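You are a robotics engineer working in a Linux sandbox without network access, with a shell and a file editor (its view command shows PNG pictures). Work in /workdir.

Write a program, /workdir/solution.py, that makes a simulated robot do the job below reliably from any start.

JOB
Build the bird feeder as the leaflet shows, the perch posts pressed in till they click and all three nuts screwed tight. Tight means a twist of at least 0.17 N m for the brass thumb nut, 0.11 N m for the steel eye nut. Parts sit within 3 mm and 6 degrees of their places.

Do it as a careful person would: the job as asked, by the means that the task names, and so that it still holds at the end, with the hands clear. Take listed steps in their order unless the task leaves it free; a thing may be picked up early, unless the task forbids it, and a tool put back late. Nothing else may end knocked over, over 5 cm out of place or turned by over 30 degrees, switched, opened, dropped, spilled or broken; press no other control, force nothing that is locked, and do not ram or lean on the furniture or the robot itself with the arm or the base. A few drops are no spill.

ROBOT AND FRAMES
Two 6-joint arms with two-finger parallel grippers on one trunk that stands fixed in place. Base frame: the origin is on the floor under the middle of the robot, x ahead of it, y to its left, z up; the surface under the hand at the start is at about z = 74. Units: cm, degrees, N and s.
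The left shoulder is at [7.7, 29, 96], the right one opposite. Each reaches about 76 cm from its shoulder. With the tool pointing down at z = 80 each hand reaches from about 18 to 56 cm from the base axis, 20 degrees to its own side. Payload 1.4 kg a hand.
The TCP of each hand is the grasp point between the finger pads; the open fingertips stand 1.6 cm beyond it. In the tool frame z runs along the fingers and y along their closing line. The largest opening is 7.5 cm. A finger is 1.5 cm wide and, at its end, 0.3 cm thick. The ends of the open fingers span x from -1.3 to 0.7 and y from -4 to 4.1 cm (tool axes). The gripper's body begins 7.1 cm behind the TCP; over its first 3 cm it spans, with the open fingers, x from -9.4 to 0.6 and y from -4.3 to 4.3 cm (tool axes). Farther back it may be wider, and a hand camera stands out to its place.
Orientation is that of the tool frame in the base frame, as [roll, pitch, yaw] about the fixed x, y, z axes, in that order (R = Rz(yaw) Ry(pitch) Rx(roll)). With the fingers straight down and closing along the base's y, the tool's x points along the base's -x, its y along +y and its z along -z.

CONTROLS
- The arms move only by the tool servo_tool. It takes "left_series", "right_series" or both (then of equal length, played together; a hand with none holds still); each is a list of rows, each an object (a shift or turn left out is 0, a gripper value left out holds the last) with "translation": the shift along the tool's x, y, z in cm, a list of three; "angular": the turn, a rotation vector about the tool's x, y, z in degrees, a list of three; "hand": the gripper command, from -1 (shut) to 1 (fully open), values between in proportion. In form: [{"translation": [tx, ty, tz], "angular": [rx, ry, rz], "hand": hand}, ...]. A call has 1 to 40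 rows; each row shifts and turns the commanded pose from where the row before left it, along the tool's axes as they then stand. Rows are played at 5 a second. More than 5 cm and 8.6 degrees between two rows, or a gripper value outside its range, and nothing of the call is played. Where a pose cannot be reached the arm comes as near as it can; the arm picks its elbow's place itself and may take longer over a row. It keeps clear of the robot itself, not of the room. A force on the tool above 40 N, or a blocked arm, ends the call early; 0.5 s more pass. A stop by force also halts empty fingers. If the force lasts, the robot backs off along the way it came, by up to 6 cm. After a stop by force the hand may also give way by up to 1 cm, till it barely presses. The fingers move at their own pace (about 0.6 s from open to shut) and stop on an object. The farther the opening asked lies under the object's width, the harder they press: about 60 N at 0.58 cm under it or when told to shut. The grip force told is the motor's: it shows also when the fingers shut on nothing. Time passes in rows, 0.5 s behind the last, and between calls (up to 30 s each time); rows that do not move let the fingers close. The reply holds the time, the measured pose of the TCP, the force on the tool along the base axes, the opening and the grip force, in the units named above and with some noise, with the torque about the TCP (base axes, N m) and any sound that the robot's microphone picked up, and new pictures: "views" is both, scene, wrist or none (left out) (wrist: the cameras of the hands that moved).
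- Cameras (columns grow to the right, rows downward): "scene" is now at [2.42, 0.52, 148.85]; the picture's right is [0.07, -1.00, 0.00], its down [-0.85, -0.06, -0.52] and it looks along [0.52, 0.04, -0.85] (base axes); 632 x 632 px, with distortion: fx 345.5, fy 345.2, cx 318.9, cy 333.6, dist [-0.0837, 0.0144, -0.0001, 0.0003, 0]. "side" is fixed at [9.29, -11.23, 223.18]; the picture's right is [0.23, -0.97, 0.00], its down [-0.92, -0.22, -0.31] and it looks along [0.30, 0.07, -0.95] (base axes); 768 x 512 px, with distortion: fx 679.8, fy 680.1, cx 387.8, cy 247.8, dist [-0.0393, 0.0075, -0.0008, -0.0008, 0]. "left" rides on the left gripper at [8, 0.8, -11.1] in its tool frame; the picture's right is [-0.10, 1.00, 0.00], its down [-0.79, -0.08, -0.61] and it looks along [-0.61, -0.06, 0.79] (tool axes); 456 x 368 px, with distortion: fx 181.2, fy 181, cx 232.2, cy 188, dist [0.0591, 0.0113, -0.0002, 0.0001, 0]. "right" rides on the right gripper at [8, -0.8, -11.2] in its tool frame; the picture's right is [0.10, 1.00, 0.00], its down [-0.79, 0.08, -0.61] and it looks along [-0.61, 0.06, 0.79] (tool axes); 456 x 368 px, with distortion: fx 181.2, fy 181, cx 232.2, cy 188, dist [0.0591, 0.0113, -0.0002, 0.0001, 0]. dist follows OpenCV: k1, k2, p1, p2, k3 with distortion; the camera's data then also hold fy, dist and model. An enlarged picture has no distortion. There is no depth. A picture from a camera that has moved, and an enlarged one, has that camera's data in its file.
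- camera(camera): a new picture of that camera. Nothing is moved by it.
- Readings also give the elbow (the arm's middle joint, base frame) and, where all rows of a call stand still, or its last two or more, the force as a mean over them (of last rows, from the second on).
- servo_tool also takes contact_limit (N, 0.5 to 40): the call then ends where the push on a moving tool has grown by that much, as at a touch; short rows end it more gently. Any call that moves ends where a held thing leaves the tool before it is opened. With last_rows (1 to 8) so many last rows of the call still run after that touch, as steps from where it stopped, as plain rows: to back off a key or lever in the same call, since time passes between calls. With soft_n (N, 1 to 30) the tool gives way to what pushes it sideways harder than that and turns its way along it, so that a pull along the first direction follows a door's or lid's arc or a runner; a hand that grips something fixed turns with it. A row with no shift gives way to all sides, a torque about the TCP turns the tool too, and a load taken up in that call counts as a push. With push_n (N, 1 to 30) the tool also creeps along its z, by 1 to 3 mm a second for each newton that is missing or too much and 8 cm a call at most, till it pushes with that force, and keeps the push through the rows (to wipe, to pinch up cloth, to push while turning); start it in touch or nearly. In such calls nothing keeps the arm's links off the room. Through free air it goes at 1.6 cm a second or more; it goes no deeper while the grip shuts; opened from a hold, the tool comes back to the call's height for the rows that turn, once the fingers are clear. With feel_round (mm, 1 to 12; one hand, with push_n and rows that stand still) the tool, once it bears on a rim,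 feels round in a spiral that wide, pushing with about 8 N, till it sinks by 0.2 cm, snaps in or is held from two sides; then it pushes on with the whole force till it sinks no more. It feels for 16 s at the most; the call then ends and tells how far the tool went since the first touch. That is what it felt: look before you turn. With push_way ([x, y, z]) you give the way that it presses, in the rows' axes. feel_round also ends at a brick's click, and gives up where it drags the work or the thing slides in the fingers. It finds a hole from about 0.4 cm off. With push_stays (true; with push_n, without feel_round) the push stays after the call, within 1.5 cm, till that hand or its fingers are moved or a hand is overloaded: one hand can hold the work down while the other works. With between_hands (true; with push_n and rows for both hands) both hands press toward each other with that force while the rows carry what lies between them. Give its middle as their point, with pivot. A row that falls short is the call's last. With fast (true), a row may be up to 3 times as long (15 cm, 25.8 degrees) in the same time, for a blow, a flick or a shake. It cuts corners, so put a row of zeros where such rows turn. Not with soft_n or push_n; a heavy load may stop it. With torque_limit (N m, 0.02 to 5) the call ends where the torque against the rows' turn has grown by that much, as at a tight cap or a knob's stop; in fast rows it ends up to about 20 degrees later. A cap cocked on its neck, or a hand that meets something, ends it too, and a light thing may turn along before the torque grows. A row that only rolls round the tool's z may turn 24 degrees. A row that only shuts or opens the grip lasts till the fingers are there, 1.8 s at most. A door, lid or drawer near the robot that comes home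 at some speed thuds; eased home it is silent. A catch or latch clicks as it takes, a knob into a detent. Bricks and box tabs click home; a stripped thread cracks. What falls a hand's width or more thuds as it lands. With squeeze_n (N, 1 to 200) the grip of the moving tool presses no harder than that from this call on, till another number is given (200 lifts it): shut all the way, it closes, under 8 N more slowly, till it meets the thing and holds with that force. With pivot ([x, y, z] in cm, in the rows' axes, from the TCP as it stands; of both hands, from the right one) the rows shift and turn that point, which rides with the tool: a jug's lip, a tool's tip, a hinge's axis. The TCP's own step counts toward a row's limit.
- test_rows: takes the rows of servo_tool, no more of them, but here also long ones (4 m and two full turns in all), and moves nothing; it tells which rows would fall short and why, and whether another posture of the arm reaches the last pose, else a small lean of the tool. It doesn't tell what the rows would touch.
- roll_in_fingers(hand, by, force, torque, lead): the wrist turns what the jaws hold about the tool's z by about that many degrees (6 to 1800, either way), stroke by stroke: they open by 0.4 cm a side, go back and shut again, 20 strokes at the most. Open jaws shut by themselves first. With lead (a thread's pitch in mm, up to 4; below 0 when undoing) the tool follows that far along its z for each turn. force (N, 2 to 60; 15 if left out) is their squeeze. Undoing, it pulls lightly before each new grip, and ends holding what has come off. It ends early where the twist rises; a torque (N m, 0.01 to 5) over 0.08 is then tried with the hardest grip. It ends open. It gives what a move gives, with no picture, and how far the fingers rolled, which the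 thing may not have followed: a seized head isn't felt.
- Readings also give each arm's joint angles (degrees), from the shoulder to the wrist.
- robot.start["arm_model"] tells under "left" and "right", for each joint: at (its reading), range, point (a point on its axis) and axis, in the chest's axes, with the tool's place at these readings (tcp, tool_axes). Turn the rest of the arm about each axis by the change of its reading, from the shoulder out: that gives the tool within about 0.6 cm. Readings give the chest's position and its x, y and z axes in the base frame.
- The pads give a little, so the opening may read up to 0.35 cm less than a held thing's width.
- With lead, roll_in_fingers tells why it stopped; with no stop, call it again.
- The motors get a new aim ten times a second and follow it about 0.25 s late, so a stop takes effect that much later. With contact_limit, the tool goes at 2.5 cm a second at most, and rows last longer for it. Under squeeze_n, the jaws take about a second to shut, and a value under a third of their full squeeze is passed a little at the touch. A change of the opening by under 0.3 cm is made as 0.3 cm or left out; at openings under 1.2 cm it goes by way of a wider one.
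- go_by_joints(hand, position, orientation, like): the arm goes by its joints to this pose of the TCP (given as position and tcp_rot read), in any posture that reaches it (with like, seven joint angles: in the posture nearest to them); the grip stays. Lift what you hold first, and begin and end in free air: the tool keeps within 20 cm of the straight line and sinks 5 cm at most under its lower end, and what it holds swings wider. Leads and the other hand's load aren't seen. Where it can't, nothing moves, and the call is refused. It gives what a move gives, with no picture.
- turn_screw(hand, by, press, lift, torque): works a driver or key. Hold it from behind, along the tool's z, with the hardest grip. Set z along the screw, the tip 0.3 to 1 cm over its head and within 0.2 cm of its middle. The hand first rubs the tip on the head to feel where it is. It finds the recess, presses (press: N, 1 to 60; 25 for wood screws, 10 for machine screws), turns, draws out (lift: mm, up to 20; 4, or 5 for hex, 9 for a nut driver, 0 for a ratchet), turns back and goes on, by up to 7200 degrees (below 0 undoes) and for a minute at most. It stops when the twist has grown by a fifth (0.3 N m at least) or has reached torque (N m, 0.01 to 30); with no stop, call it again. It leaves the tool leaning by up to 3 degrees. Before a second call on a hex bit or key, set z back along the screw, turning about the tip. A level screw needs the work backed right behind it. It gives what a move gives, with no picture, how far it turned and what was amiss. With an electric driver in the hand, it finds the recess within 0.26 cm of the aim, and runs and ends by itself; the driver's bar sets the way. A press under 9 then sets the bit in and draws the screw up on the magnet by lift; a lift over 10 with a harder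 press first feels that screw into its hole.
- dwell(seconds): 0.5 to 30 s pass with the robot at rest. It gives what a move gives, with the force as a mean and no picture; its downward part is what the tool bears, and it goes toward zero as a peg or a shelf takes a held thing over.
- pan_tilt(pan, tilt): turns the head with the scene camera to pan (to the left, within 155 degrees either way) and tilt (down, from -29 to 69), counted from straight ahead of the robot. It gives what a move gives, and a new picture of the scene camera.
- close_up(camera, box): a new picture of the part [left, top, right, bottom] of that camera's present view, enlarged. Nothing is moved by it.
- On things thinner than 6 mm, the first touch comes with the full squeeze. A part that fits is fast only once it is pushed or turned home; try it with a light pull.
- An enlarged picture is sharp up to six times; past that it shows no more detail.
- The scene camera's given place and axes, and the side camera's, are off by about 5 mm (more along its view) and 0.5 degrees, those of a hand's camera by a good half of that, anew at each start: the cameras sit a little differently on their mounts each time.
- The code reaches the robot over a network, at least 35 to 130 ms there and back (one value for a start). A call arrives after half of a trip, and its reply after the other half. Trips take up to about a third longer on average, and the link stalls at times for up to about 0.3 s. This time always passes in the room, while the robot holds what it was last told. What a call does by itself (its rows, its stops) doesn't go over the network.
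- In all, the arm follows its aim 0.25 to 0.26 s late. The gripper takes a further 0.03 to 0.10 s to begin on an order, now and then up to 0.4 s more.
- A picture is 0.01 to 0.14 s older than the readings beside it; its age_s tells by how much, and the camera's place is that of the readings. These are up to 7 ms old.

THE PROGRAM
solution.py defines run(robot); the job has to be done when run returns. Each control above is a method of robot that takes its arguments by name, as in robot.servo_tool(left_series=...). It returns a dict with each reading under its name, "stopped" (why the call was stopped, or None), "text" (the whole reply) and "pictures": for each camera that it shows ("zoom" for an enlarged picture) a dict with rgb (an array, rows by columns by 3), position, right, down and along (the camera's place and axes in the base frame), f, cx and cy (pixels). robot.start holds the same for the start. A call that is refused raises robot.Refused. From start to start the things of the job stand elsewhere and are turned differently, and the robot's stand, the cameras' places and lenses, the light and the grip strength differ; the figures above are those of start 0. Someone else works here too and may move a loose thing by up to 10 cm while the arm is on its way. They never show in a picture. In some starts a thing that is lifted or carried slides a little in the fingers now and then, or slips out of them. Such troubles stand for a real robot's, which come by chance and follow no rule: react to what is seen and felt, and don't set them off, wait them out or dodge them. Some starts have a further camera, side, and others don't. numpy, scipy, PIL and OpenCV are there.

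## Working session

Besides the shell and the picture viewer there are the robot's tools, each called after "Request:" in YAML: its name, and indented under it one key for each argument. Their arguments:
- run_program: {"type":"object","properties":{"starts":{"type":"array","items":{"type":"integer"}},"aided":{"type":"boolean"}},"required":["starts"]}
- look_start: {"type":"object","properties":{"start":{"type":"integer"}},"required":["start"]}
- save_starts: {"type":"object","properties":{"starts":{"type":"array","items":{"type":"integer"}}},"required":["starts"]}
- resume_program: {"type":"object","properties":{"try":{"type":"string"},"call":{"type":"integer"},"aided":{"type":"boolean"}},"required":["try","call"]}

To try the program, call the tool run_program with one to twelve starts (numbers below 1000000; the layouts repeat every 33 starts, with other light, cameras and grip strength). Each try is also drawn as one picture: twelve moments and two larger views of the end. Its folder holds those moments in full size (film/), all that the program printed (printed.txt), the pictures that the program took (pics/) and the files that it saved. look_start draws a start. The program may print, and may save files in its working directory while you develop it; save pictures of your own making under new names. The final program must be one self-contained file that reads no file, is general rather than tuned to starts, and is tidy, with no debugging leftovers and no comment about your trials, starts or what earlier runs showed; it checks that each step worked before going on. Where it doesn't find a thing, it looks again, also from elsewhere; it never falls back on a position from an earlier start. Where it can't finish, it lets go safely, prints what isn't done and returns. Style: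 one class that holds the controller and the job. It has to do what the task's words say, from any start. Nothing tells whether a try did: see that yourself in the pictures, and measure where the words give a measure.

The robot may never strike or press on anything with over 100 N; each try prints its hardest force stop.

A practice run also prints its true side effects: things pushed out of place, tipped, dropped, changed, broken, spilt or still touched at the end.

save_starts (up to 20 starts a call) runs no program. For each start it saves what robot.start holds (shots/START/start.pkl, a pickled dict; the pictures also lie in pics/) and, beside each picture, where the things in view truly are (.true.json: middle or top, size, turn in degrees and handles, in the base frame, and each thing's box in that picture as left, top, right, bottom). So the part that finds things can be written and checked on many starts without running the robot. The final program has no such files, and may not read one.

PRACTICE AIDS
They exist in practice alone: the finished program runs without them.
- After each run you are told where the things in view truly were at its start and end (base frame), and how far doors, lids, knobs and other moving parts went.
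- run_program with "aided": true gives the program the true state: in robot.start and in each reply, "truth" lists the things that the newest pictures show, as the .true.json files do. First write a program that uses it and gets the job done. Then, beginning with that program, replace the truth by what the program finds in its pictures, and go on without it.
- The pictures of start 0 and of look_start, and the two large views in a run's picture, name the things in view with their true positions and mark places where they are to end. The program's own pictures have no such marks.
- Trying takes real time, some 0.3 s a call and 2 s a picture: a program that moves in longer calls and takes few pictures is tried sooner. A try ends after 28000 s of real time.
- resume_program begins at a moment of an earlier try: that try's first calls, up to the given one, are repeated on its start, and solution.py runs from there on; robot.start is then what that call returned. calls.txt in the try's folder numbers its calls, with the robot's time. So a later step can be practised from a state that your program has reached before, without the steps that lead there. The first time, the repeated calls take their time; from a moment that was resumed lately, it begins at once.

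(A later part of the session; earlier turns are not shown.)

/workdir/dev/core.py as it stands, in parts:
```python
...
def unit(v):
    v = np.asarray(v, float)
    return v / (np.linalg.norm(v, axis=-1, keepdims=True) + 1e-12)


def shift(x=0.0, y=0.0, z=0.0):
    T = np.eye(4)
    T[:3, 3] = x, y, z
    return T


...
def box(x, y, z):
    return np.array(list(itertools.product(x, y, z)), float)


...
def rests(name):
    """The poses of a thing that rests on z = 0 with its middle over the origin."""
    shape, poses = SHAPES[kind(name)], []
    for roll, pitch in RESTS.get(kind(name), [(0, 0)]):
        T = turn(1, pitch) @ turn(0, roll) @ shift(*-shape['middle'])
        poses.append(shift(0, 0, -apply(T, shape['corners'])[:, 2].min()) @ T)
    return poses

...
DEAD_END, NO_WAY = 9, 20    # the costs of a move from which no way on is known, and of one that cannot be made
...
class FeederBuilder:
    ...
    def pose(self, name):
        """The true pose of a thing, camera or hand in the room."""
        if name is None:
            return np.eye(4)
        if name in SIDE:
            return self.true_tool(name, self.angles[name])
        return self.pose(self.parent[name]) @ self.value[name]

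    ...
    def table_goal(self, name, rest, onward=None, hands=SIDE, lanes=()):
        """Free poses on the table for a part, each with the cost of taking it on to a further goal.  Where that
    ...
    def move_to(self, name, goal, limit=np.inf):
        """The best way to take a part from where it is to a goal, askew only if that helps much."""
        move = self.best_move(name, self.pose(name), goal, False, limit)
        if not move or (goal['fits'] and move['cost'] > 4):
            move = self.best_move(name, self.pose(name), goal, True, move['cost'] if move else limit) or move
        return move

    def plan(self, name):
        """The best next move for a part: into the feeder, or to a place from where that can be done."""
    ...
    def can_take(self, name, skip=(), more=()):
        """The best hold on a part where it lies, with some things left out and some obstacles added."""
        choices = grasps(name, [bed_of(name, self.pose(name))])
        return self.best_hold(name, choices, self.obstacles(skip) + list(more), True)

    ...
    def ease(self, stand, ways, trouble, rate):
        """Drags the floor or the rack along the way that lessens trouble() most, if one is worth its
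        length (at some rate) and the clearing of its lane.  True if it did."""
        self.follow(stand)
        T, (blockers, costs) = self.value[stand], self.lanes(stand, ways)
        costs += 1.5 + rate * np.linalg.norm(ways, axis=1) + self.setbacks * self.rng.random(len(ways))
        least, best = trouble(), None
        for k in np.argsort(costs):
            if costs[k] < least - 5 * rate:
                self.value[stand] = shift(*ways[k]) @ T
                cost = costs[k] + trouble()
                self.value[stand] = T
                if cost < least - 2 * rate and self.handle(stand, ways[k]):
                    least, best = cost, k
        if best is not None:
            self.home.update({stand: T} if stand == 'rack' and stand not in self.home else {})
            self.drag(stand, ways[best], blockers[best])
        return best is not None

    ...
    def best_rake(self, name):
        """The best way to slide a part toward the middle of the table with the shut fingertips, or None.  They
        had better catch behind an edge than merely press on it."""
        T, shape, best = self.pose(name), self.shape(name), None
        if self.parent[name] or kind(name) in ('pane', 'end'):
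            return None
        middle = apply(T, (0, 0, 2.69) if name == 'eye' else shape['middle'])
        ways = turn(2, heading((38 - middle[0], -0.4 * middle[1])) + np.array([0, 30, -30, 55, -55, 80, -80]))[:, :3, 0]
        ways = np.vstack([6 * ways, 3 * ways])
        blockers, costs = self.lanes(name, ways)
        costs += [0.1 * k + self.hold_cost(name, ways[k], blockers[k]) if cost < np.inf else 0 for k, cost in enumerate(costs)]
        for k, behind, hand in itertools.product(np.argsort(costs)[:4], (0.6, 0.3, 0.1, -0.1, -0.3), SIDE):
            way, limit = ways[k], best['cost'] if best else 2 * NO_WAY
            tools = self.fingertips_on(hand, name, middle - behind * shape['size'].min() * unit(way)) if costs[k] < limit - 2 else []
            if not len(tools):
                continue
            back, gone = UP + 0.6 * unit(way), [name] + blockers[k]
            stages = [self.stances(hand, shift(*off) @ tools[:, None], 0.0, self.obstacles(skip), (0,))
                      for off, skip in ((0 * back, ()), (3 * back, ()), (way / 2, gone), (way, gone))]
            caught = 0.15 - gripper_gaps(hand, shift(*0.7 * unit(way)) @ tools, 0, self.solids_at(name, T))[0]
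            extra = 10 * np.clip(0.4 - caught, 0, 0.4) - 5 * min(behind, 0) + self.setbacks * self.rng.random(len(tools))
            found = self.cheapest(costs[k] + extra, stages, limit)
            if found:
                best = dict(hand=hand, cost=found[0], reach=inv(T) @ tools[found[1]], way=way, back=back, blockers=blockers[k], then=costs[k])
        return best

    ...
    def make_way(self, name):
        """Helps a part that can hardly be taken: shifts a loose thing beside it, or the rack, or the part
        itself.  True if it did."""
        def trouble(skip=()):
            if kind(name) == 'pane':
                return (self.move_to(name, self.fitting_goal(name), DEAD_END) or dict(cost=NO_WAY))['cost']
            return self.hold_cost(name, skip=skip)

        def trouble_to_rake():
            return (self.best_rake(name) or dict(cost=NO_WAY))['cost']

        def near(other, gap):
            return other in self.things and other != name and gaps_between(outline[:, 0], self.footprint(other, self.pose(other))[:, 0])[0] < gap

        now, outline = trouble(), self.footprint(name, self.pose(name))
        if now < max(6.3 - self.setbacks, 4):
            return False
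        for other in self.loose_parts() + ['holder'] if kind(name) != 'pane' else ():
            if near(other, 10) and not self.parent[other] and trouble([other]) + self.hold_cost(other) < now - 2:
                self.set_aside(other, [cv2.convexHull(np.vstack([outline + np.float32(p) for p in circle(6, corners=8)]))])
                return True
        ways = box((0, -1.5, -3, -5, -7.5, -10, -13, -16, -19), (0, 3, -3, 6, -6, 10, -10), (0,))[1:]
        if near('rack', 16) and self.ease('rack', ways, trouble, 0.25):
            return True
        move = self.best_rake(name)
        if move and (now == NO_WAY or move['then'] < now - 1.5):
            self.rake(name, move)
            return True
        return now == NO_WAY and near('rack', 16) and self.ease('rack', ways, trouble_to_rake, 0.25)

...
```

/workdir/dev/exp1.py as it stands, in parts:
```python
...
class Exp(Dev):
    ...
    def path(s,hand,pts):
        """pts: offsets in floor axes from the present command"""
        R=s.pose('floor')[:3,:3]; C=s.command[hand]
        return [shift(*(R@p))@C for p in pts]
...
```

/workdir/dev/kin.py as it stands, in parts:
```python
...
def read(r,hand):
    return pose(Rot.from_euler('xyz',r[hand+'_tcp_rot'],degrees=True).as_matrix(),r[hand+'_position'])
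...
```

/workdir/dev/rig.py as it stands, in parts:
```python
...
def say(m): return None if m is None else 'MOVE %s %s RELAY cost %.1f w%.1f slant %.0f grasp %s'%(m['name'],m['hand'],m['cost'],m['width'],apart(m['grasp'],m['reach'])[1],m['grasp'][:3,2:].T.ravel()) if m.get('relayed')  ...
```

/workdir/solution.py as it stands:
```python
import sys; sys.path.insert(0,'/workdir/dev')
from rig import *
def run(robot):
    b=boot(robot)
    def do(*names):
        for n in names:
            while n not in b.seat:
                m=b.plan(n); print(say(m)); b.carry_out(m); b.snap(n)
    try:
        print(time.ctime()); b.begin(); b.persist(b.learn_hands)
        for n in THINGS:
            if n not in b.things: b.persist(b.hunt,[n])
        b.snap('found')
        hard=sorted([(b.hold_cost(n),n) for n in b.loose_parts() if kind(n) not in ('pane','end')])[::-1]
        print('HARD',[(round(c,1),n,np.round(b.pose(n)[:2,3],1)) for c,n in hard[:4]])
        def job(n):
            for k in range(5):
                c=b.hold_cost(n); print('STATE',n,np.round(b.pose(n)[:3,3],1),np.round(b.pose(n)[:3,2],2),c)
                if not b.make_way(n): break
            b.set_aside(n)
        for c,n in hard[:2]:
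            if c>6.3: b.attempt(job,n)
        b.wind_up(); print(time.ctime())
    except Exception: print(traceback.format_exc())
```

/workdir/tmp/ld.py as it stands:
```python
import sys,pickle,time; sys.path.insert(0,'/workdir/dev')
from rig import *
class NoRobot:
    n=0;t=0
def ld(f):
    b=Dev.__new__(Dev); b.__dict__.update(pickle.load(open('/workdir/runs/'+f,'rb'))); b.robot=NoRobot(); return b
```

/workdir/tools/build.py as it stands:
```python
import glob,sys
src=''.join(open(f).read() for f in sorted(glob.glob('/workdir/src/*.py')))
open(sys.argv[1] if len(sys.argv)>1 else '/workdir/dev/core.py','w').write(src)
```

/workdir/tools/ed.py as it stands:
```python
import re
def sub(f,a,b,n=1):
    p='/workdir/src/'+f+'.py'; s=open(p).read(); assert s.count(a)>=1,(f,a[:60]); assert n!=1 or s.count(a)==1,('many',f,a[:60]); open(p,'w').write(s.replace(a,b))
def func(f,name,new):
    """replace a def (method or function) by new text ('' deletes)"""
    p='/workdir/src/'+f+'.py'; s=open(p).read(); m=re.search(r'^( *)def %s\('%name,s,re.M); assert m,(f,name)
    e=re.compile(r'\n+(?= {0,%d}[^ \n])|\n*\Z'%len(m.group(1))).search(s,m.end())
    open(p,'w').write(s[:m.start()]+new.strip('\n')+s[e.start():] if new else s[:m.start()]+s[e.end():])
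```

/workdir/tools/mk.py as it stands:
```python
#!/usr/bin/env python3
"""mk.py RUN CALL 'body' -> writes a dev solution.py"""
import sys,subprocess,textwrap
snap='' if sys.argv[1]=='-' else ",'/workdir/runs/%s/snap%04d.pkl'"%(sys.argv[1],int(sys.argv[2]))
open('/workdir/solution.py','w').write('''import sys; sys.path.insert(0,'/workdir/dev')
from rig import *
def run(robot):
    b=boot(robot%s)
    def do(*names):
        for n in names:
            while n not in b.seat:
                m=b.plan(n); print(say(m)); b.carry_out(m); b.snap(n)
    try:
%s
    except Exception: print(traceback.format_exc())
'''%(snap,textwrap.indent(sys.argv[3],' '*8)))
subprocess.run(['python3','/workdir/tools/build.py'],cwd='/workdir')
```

Request:
run_program:
  starts: [25,30]

```text
start 25: the program ran to its end; ended at 345 s after 357 calls; force stops 0; side effects: gr peg block was pushed out of place; picture: runs/040_start25/film.png
truly, at the start (base frame, cm): feeder floor middle [47.6, -7.7, 82.5], turned -89.0 degrees; seed wedge middle [31.0, -0.5, 75.8], turned -93.0 degrees; steel seed pan middle [32.7, -15.0, 74.9], turned -87.0 degrees; blue water cup middle [33.3, -45.8, 75.5], turned -139.0 degrees; perch rail middle [38.8, 25.7, 74.5], turned -96.0 degrees; hopper end middle [56.3, -28.0, 80.8], turned -89.0 degrees; clear hopper pane middle [53.7, -38.6, 78.4], turned -89.0 degrees; steel seed pan middle [32.9, -31.8, 74.9], turned -87.0 degrees; blue water cup middle [43.3, -59.9, 75.5], turned -78.0 degrees; perch rail middle [49.1, 23.2, 74.5], turned -99.0 degrees; hopper end middle [56.6, -49.2, 80.8], turned 91.0 degrees; clear hopper pane middle [59.3, -38.5, 78.4], turned -89.0 degrees; green feeder roof middle [62.0, 29.7, 76.7], turned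 -90.0 degrees; hanger bar middle [31.4, 23.2, 74.8], turned 99.0 degrees; green perch post middle [27.9, -10.5, 74.8], turned -57.0 degrees; green perch post middle [62.4, -21.0, 74.8], turned 134.0 degrees
truly, at the end (base frame, cm): feeder floor middle [47.6, -7.7, 82.5], turned -89.0 degrees; seed wedge middle [31.0, -0.5, 75.8], turned -93.0 degrees; steel seed pan middle [32.7, -15.0, 74.9], turned -87.0 degrees; blue water cup middle [33.3, -45.8, 75.5], turned -139.0 degrees; perch rail middle [38.8, 25.7, 74.5], turned -96.0 degrees; hopper end middle [55.8, -28.0, 80.8], turned -90.0 degrees; clear hopper pane middle [53.0, -38.7, 78.4], turned -90.0 degrees; steel seed pan middle [32.9, -31.8, 74.9], turned -87.0 degrees; blue water cup middle [43.3, -59.9, 75.5], turned -78.0 degrees; perch rail middle [49.1, 23.2, 74.5], turned -99.0 degrees; hopper end middle [56.0, -49.2, 80.8], turned 90.0 degrees; clear hopper pane middle [58.7, -38.6, 78.4], turned -90.0 degrees; green feeder roof middle [62.0, 29.7, 76.7], turned -90.0 degrees; hanger bar middle [31.4, 23.2, 74.8], turned 99.0 degrees; green perch post middle [27.9, -10.5, 74.8], turned -57.0 degrees; green perch post middle [62.4, -21.0, 74.8], turned 134.0 degrees

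start 30: the program ran to its end; ended at 37 s after 44 calls; force stops 0; side effects: none; picture: runs/040_start30/film.png
truly, at the start (base frame, cm): feeder floor middle [44.2, 11.2, 82.5], turned -88.0 degrees; seed wedge middle [28.8, 22.9, 75.8], turned -81.0 degrees; steel seed pan middle [28.2, 1.6, 74.9], turned -99.0 degrees; blue water cup middle [34.7, -35.2, 75.5], turned 140.0 degrees; perch rail middle [34.1, 48.4, 74.5], turned -90.0 degrees; hopper end middle [51.0, -8.6, 80.8], turned -89.0 degrees; clear hopper pane middle [48.3, -19.2, 78.4], turned -89.0 degrees; steel seed pan middle [30.6, -15.1, 74.9], turned 99.0 degrees; blue water cup middle [25.8, -31.6, 75.5], turned 51.0 degrees; perch rail middle [41.5, 41.3, 74.5], turned -78.0 degrees; hopper end middle [51.3, -29.8, 80.8], turned 91.0 degrees; clear hopper pane middle [53.9, -19.1, 78.4], turned -89.0 degrees; green feeder roof middle [62.5, 49.4, 76.7], turned -31.0 degrees; hanger bar middle [25.9, 43.9, 74.8], turned 108.0 degrees; green perch post middle [58.9, -1.6, 74.8], turned -157.0 degrees; green perch post middle [59.0, 14.0, 74.8], turned 89.0 degrees
truly, at the end (base frame, cm): feeder floor middle [44.2, 11.2, 82.5], turned -88.0 degrees; seed wedge middle [28.8, 22.9, 75.8], turned -81.0 degrees; steel seed pan middle [28.2, 1.6, 74.9], turned -99.0 degrees; blue water cup middle [34.7, -35.2, 75.5], turned 140.0 degrees; perch rail middle [34.1, 48.4, 74.5], turned -90.0 degrees; hopper end middle [51.0, -8.6, 80.8], turned -89.0 degrees; clear hopper pane middle [48.3, -19.2, 78.4], turned -89.0 degrees; steel seed pan middle [30.6, -15.1, 74.9], turned 99.0 degrees; blue water cup middle [25.8, -31.6, 75.5], turned 51.0 degrees; perch rail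 middle [41.5, 41.3, 74.5], turned -78.0 degrees; hopper end middle [51.3, -29.8, 80.8], turned 91.0 degrees; clear hopper pane middle [53.9, -19.1, 78.4], turned -89.0 degrees; green feeder roof middle [62.5, 49.4, 76.7], turned -31.0 degrees; hanger bar middle [25.9, 43.9, 74.8], turned 108.0 degrees; green perch post middle [58.9, -1.6, 74.8], turned -157.0 degrees; green perch post middle [59.0, 14.0, 74.8], turned 89.0 degrees
```

```bash
cd /workdir; for d in runs/039_start{1,5,12,6} runs/040_start{25,30}; do echo == $d; grep -vE '^   \[|confirm|^      off|dragged|carry|before clos|closed|in hand' $d/out.txt | cut -c1-200 | head -70; done
```

```text
== runs/039_start1
Mon Dec 28 05:55:19 2026
missing ['wedge']
SNAP 45 ('learn_hands', ()) t=34 wall 78 cpu 10 {'servo_tool': 18, 'pan_tilt': 2, 'close_up': 46}
missing ['wedge']
hunted; missing ['wedge']
hunted; missing []
SNAP 62 ('hunt', (['wedge'],)) t=44 wall 105 cpu 15 {'servo_tool': 22, 'pan_tilt': 2, 'close_up': 63}
SNAP 62 found t=44 wall 105 cpu 15 {'servo_tool': 22, 'pan_tilt': 2, 'close_up': 63}
HARD [(20, 'wedge', array([17.8, 13.7])), (np.float64(5.1), 'eye', array([ 68.9, -34.2])), (np.float64(1.5), 'bar', array([24.1, 23.4])), (np.float64(1.5), 'roof', array([60.5, 28. ]))]
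STATE wedge [17.8 13.7 74. ] [ 0.01 -0.    1.  ] 20
#62 44s rake wedge left 5.017314447749383 [ 5.79 -1.57  0.  ] 32.0
#80 84s put [ 0.02 -0.12  0.02 -0.   -0.   -0.  ] [-0.6, 0.4, 0.2]
#91 96s pressed [-0.02  0.11 -0.41] [0.0, 0.1, 0.6]
#92 97s pressed [-0.13  0.09 -0.5 ] [0.3, -0.2, 2.8]
#93 98s pressed [-0.27  0.06 -0.57] [1.4, 1.1, 6.8]
#94 102s raked None [-2.5, 0.3, 1.7]
missing []
STATE wedge [22.7 11.8 74. ] [-0.  0.  1.] 1.5555599941282252
#123 131s put [-0.03 -0.18  0.14 -0.   -0.   -0.  ] [-1.1, 0.3, -0.6]
SNAP 127 ('job', ('wedge',)) t=134 wall 235 cpu 36 {'servo_tool': 102, 'pan_tilt': 2, 'close_up': 86}
Mon Dec 28 05:59:22 2026
== runs/039_start5
Mon Dec 28 05:55:18 2026
missing []
SNAP 43 ('learn_hands', ()) t=34 wall 80 cpu 11 {'servo_tool': 19, 'pan_tilt': 3, 'close_up': 46}
SNAP 43 found t=34 wall 80 cpu 11 {'servo_tool': 19, 'pan_tilt': 3, 'close_up': 46}
HARD [(20, 'eye', array([ 77.8, -16.6])), (np.float64(3.7), 'post 4', array([ 65.1, -46.3])), (np.float64(2.2), 'roof', array([59.3, 44.5])), (np.float64(2.0), 'post 2', array([ 65. , -10.5]))]
STATE eye [ 77.8 -16.6  75.2] [-0.45  0.87 -0.19] 20
#62 96s put [-0.04 -0.03  0.01  0.    0.   -0.  ] [0.7, 0.7, 0.7]
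#66 99s drag rack [-5.  0.  0.] ('pane 2', 'right', np.float64(0.28408317714858977))
STATE eye [ 77.9 -16.8  75.2] [-0.45  0.87 -0.19] 20
#86 128s rake eye right 9.434883264705608 [-1.91 -5.69  0.  ] 54.999999999999986
#94 139s pressed [ 0.16  0.02 -0.15] [-2.5, -0.6, 1.1]
#95 140s pressed [ 0.21  0.04 -0.35] [-4.2, -1.2, 1.3]
#96 142s pressed [ 0.26  0.08 -0.39] [-0.3, -0.4, 1.8]
#97 143s pressed [ 0.45  0.15 -0.45] [-4.5, -0.1, 3.1]
#98 144s pressed [ 0.64  0.21 -0.51] [-2.0, -1.0, 3.4]
#99 148s raked None [3.8, 1.7, 1.9]
missing []
STATE eye [ 76.3 -21.8  75.2] [-0.38  0.9  -0.21] 9.595124777900171
#111 158s rake eye right 9.163281268929758 [-4.37 -4.11  0.  ] 42.5
#118 182s pressed [ 0.06 -0.04 -0.14] [-2.8, -0.3, 0.5]
#119 183s pressed [ 0.13 -0.01 -0.31] [1.5, -0.1, 0.5]
#120 184s pressed [ 0.23 -0.04 -0.39] [1.3, -0.6, 1.5]
#121 185s pressed [ 0.44  0.05 -0.4 ] [2.0, 0.6, 1.6]
#122 186s pressed [ 0.58  0.03 -0.55] [-6.1, -1.7, 4.6]
#123 190s raked None [1.9, 0.6, 1.8]
missing []
STATE eye [ 72.5 -25.   75.2] [-0.47  0.86 -0.21] 5.733749512332875
#150 225s put [-0.01 -0.13  0.12 -0.01  0.    0.  ] [-0.1, 1.3, 9.0]
SNAP 154 ('job', ('eye',)) t=229 wall 457 cpu 181 {'servo_tool': 162, 'pan_tilt': 3, 'close_up': 102}
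Mon Dec 28 06:02:58 2026
== runs/039_start12
Mon Dec 28 05:55:19 2026
missing ['post 4']
SNAP 42 ('learn_hands', ()) t=33 wall 71 cpu 10 {'servo_tool': 17, 'pan_tilt': 2, 'close_up': 40}
missing ['post 4']
hunted; missing ['post 4']
hunted; missing ['post 4']
hunted; missing []
hunted; missing []
SNAP 60 ('hunt', (['post 4'],)) t=48 wall 102 cpu 15 {'servo_tool': 27, 'pan_tilt': 2, 'close_up': 55}
SNAP 60 found t=48 wall 102 cpu 15 {'servo_tool': 27, 'pan_tilt': 2, 'close_up': 55}
HARD [(20, 'post 4', array([ 80.2, -39.5])), (np.float64(4.2), 'roof', array([63.4, 46.9])), (np.float64(2.0), 'post 2', array([ 69.1, -45.3])), (np.float64(1.5), 'bar', array([41.3, 40.1]))]
STATE post 4 [ 80.2 -39.5  74.8] [-0.95  0.31  0.  ] 20
#61 48s drag rack [0. 3. 0.] ('end 2', 'right', np.float64(0.9425655010556419))
STATE post 4 [ 80.1 -39.4  74.8] [-0.95  0.31  0.  ] 12.327172154852867
#80 68s rake post 4 right 11.780816310826596 [-5.93 -0.93  0.  ] 57.499999999999986
#87 80s pressed [ 0.24  0.02 -0.16] [-3.9, -0.2, 0.8]
#88 81s pressed [ 0.4   0.05 -0.15] [3.4, -1.5, 0.8]
#89 82s pressed [ 0.46  0.01 -0.3 ] [-4.7, 0.3, 3.4]
#90 83s pressed [ 0.57 -0.02 -0.31] [1.4, -1.1, 2.4]
#91 84s pressed [ 0.68 -0.03 -0.35] [-2.8, 0.6, 2.6]
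#92 88s raked None [4.4, -0.5, -3.0]
missing []
STATE post 4 [ 69.2 -45.3  74.8] [-0.94  0.34  0.01] 2.0486803883477833
#122 124s put [-0.01  0.64 -0.53  0.05 -0.   -0.01] [-0.7, 0.7, 6.8]
SNAP 126 ('job', ('post 4',)) t=127 wall 217 cpu 32 {'servo_tool': 93, 'pan_tilt': 2, 'close_up': 84}
Mon Dec 28 05:59:04 2026
== runs/039_start6
Mon Dec 28 05:55:20 2026
missing []
SNAP 43 ('learn_hands', ()) t=37 wall 77 cpu 11 {'servo_tool': 17, 'pan_tilt': 2, 'close_up': 45}
SNAP 43 found t=37 wall 77 cpu 11 {'servo_tool': 17, 'pan_tilt': 2, 'close_up': 45}
HARD [(np.float64(8.6), 'eye', array([67.7, -5.5])), (np.float64(2.2), 'roof', array([71.4, 41. ])), (np.float64(1.5), 'bar', array([36.5, 41.9])), (np.float64(1.5), 'rail 1', array([43.5, 35.1]))]
STATE eye [67.7 -5.5 75.2] [-0.21  0.96 -0.19] 8.632526058055848
#44 37s rake eye right 9.106323628706388 [-1.28 -5.86  0.  ] 45.0
#52 62s pressed [ 0.03  0.04 -0.28] [-1.9, -0.2, 0.3]
#53 66s raked None [2.6, 0.5, -0.1]
missing []
STATE eye [ 66.9 -10.6  75.2] [-0.45  0.87 -0.2 ] 9.005347270043737
#65 76s rake eye right 10.81244580217713 [-0.34  5.99  0.  ] 42.5
#73 98s pressed [ 0.11  0.06 -0.18] [-0.1, 1.0, 1.7]
#74 101s raked None [-4.5, -2.7, 1.7]
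missing []
STATE eye [66.4 -5.1 75.2] [-0.32  0.93 -0.21] 6.9547052323509595
#104 149s put [-0.18 -0.08  0.24 -0.01  0.   -0.01] [-1.0, 0.8, 6.1]
SNAP 109 ('job', ('eye',)) t=153 wall 246 cpu 47 {'servo_tool': 102, 'pan_tilt': 2, 'close_up': 86}
Mon Dec 28 05:59:32 2026
== runs/040_start25
Mon Dec 28 06:03:40 2026
missing []
SNAP 43 ('learn_hands', ()) t=35 wall 66 cpu 11 {'servo_tool': 16, 'pan_tilt': 2, 'close_up': 37}
SNAP 43 found t=35 wall 66 cpu 11 {'servo_tool': 16, 'pan_tilt': 2, 'close_up': 37}
HARD [(20, 'eye', array([ 69. , -48.5])), (np.float64(13.1), 'post 4', array([ 73.2, -36.5])), (np.float64(4.5), 'roof', array([61.4, 30.2])), (np.float64(2.1), 'post 3', array([ 63.3, -22. ]))]
STATE eye [ 69.  -48.5  75.2] [ 0.69  0.7  -0.2 ] 20
#62 58s put [ 0.01 -0.    0.03  0.    0.01  0.  ] [-0.8, 0.5, 3.3]
#66 61s drag rack [-1.5  0.   0. ] ('pane 1', 'right', np.float64(0.27213714650552706))
STATE eye [ 69.1 -48.5  75.2] [ 0.69  0.7  -0.2 ] 20
#86 79s drag rack [-1.5  0.   0. ] ('pane 1', 'right', np.float64(0.2719200927349007))
STATE eye [ 69.1 -48.5  75.2] [ 0.68  0.7  -0.2 ] 20
#102 91s drag rack [-1.5  0.   0. ] ('pane 1', 'right', np.float64(0.2727657711932038))
STATE eye [ 69.1 -48.5  75.2] [ 0.68  0.7  -0.2 ] 11.38315502402008
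#120 105s drag rack [-1.5  0.   0. ] ('pane 1', 'right', np.float64(0.2741514971412883))
STATE eye [ 69.2 -48.5  75.2] [ 0.68  0.7  -0.2 ] 11.417969565022712
#138 118s drag rack [-1.5  0.   0. ] ('pane 1', 'right', np.float64(0.27510367453437923))
#153 130s SETBACK there is no place to put eye [('job', 20), ('set_aside', 2727)]
SNAP 153 setback t=130 wall 228 cpu 23 {'servo_tool': 122, 'pan_tilt': 2, 'close_up': 81}
missing []
STATE eye [ 69.2 -48.8  75.2] [ 0.69  0.7  -0.2 ] 20
#165 138s drag rack [-1.5  0.   0. ] ('pane 1', 'right', np.float64(0.4135180030392197))
STATE eye [ 69.2 -48.8  75.2] [ 0.69  0.7  -0.2 ] 20
#183 158s drag rack [-1.5  0.   0. ] ('pane 1', 'right', np.float64(0.5037460013162605))
STATE eye [ 69.2 -48.8  75.2] [ 0.69  0.7  -0.2 ] 20
#199 170s drag rack [-1.5  0.   0. ] ('pane 1', 'right', np.float64(0.46167868889678365))
STATE eye [ 69.2 -48.8  75.2] [ 0.69  0.7  -0.2 ] 20
#215 182s drag rack [-1.5  0.   0. ] ('pane 1', 'right', np.float64(0.37423339832925934))
STATE eye [ 69.2 -48.8  75.2] [ 0.69  0.7  -0.2 ] 20
#232 196s drag rack [-1.5  0.   0. ] ('pane 1', 'right', np.float64(0.595472401583439))
SNAP 256 setback t=217 wall 367 cpu 37 {'servo_tool': 200, 'pan_tilt': 2, 'close_up': 130}
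missing []
STATE eye [ 69.3 -48.8  75.2] [ 0.69  0.7  -0.19] 20
#270 229s drag rack [-1.5  0.   0. ] ('pane 1', 'right', np.float64(0.9984339021732324))
STATE eye [ 69.3 -48.8  75.2] [ 0.69  0.7  -0.19] 8.521116738895632
#307 291s put [ 0.07 -0.19 -0.18  0.01 -0.   -0.  ] [-0.2, 0.1, 1.4]
SNAP 311 ('job', ('eye',)) t=294 wall 502 cpu 60 {'servo_tool': 283, 'pan_tilt': 2, 'close_up': 159}
STATE post 4 [ 73.6 -36.8  74.8] [ 0.27  0.96 -0.01] 8.56779612937082
#312 294s SETBACK there is no place to put post 4 [('job', 20), ('set_aside', 2727)]
SNAP 312 setback t=294 wall 511 cpu 67 {'servo_tool': 283, 'pan_tilt': 2, 'close_up': 161}
missing []
STATE post 4 [ 73.6 -36.9  74.8] [ 0.27  0.96 -0.01] 8.941777778987518
#325 309s SETBACK there is no place to put post 4 [('job', 20), ('set_aside', 2727)]
SNAP 325 setback t=309 wall 554 cpu 77 {'servo_tool': 302, 'pan_tilt': 2, 'close_up': 174}
missing []
STATE post 4 [ 73.6 -36.9  74.8] [ 0.28  0.96 -0.01] 9.318262948237601
#336 309s SETBACK there is no place to put post 4 [('job', 20), ('set_aside', 2727)]
SNAP 336 setback t=309 wall 584 cpu 89 {'servo_tool': 302, 'pan_tilt': 2, 'close_up': 193}
missing []
STATE post 4 [ 73.6 -36.9  74.8] [ 0.28  0.96 -0.01] 9.169727522709568
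#347 309s SETBACK there is no place to put post 4 [('job', 20), ('set_aside', 2727)]
SNAP 347 setback t=309 wall 612 cpu 101 {'servo_tool': 302, 'pan_tilt': 2, 'close_up': 210}
Left undone: there is no place to put post 4
missing []
SNAP 357 ('recover', (None,)) t=309 wall 630 cpu 104 {'servo_tool': 302, 'pan_tilt': 2, 'close_up': 224}
Mon Dec 28 06:14:10 2026
== runs/040_start30
Mon Dec 28 06:03:40 2026
missing []
SNAP 44 ('learn_hands', ()) t=36 wall 70 cpu 11 {'servo_tool': 16, 'pan_tilt': 2, 'close_up': 40}
SNAP 44 found t=36 wall 70 cpu 11 {'servo_tool': 16, 'pan_tilt': 2, 'close_up': 40}
HARD [(np.float64(2.6), 'post 3', array([61. , -0.9])), (np.float64(2.2), 'eye', array([ 72.5, -14.6])), (np.float64(2.0), 'roof', array([62.7, 49.3])), (np.float64(1.7), 'post 4', array([ 49.4, -35.4
Mon Dec 28 06:04:51 2026
```

```bash
cd /workdir && cat > tmp/t2.py <<'EOF'
exec(open('tmp/ld.py').read())
b=ld('040_start25/snap0347.pkl'); b.setbacks=0; n='post 4'
h=b.can_take(n); print(h['hand'],h['cost'],h['width'],np.round((b.pose(n)@h['reach'])[:3],2),np.round(h['grasp'][:3],2),np.round(b.pose(n),2))
for rest in rests(n)[1::-1]:
    g=b.table_goal(n,rest); print(len(g['poses']),g['plane'],np.unique(np.round(g['poses'][:,:2,3]/4)*4,axis=0).T)
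    m=b.move_to(n,g); print(say(m))
    for k in g:
        if isinstance(k,tuple): print(len(g[k][0]),[np.isfinite(e['cost'].min(1)).sum() for e in g[k][3]])
print(say(b.plan(n)))
EOF
python3 tmp/t2.py
```

```text
right 8.805403590001076 1.59 [[ -0.27  -0.67   0.69  73.56]
 [ -0.55   0.7    0.46 -35.27]
 [ -0.79  -0.26  -0.56  76.1 ]] [[ 0.    1.    0.    0.  ]
 [-0.82  0.   -0.57  0.77]
 [-0.57  0.    0.82  1.35]] [[ -0.96   0.     0.28  73.65]
 [  0.28   0.01   0.96 -36.9 ]
 [  0.     1.    -0.01  74.81]
 [  0.     0.     0.     1.  ]]
336 (array([0., 0., 1.]), np.float64(0.0)) [[ 28.  28.  28.  36.  36.  36.  36.  40.  40.  44.  44.  44.  48.  56.]
 [-24. -16.  16. -40.   8.  24.  32. -28.  12.  20.  24.  32. -44.  16.]]
None
40 [np.int64(40), np.int64(40)]
152 (array([0., 1., 0.]), np.float64(-0.796999999999997)) [[ 28.  28.  32.  32.  36.  36.  36.  36.  36.  40.  40.  40.  40.  40.  40.  40.  44.  44.  44.  44.  44.  44.  44.  44.  44.  44.  48.  48.  48.  48.  52.  52.  56.  56.]
 [-20. -16.  32.  36. -40.  24.  28.  32.  36. -32. -28. -24.   8.  12.  16.  20. -44. -40. -28.  12.  16.  20.  24.  28.  32.  36. -44. -40.  32.  36.  12.  16.  12.  16.]]
None
240 [np.int64(240), np.int64(236)]
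MOVE post 4 right table cost 18.7 w1.6 tilt 35 slant 33 to [35.    7.   78.05] grasp at [0.   0.77 1.  ]
```

View /workdir/runs/040_start25/film.png

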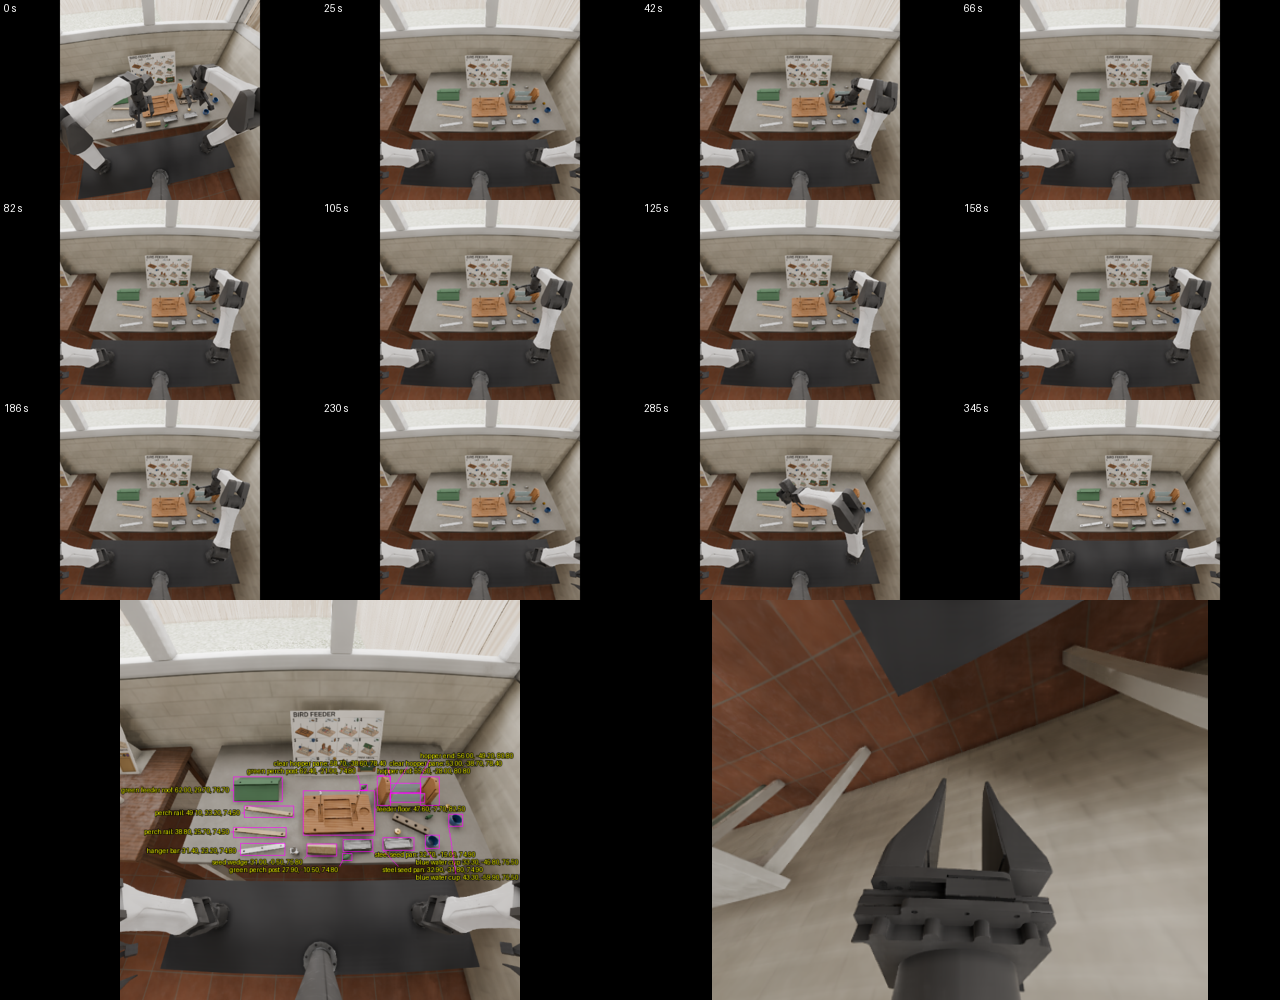

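```bash
cd /workdir && python3 - <<'EOF'
import sys; sys.path.insert(0,'tools')
from ed import *
sub('60_room',"self.value[stand] = shift(*ways[k]) @ T\n","self.value[stand] = shift(*ways[k] - unit(ways[k])) @ T    # a drag may fall a little short\n")
sub('60_room',"box((0, -1.5, -3, -5,","box((0, -3, -5,")
sub('60_room',"if move and (now == NO_WAY or move['then'] < now - 1.5):","if move and (now == NO_WAY or move['cost'] < now - 1.5 + 3 * self.setbacks):")
sub('60_room',", blockers=blockers[k], then=costs[k])",", blockers=blockers[k])")
EOF
python3 tools/build.py; cat tools/res.sh
```

```text
#!/bin/bash
# res.sh RUNNO : summary of a batch
cd /workdir; date
for d in runs/$1_start*; do echo "== $d $(grep SNAP $d/out.txt | tail -1 | cut -d' ' -f2- | grep -oE 't=[0-9]+ wall [0-9]+')"; grep -E "SETBACK|Stopped|Not done|built|undone|Error|s rake|s drag |hunted" $d/out.txt | sed -E "s/\('([a-z_]+)', [0-9]+\)/\1/g; s/; the commanded pose.*one//; s/np.float64//" | cut -c1-${W:-190}; done
```

```bash
cd /workdir && python3 tools/mk.py - 0 "b.build()"
```

```text
(no output)
```

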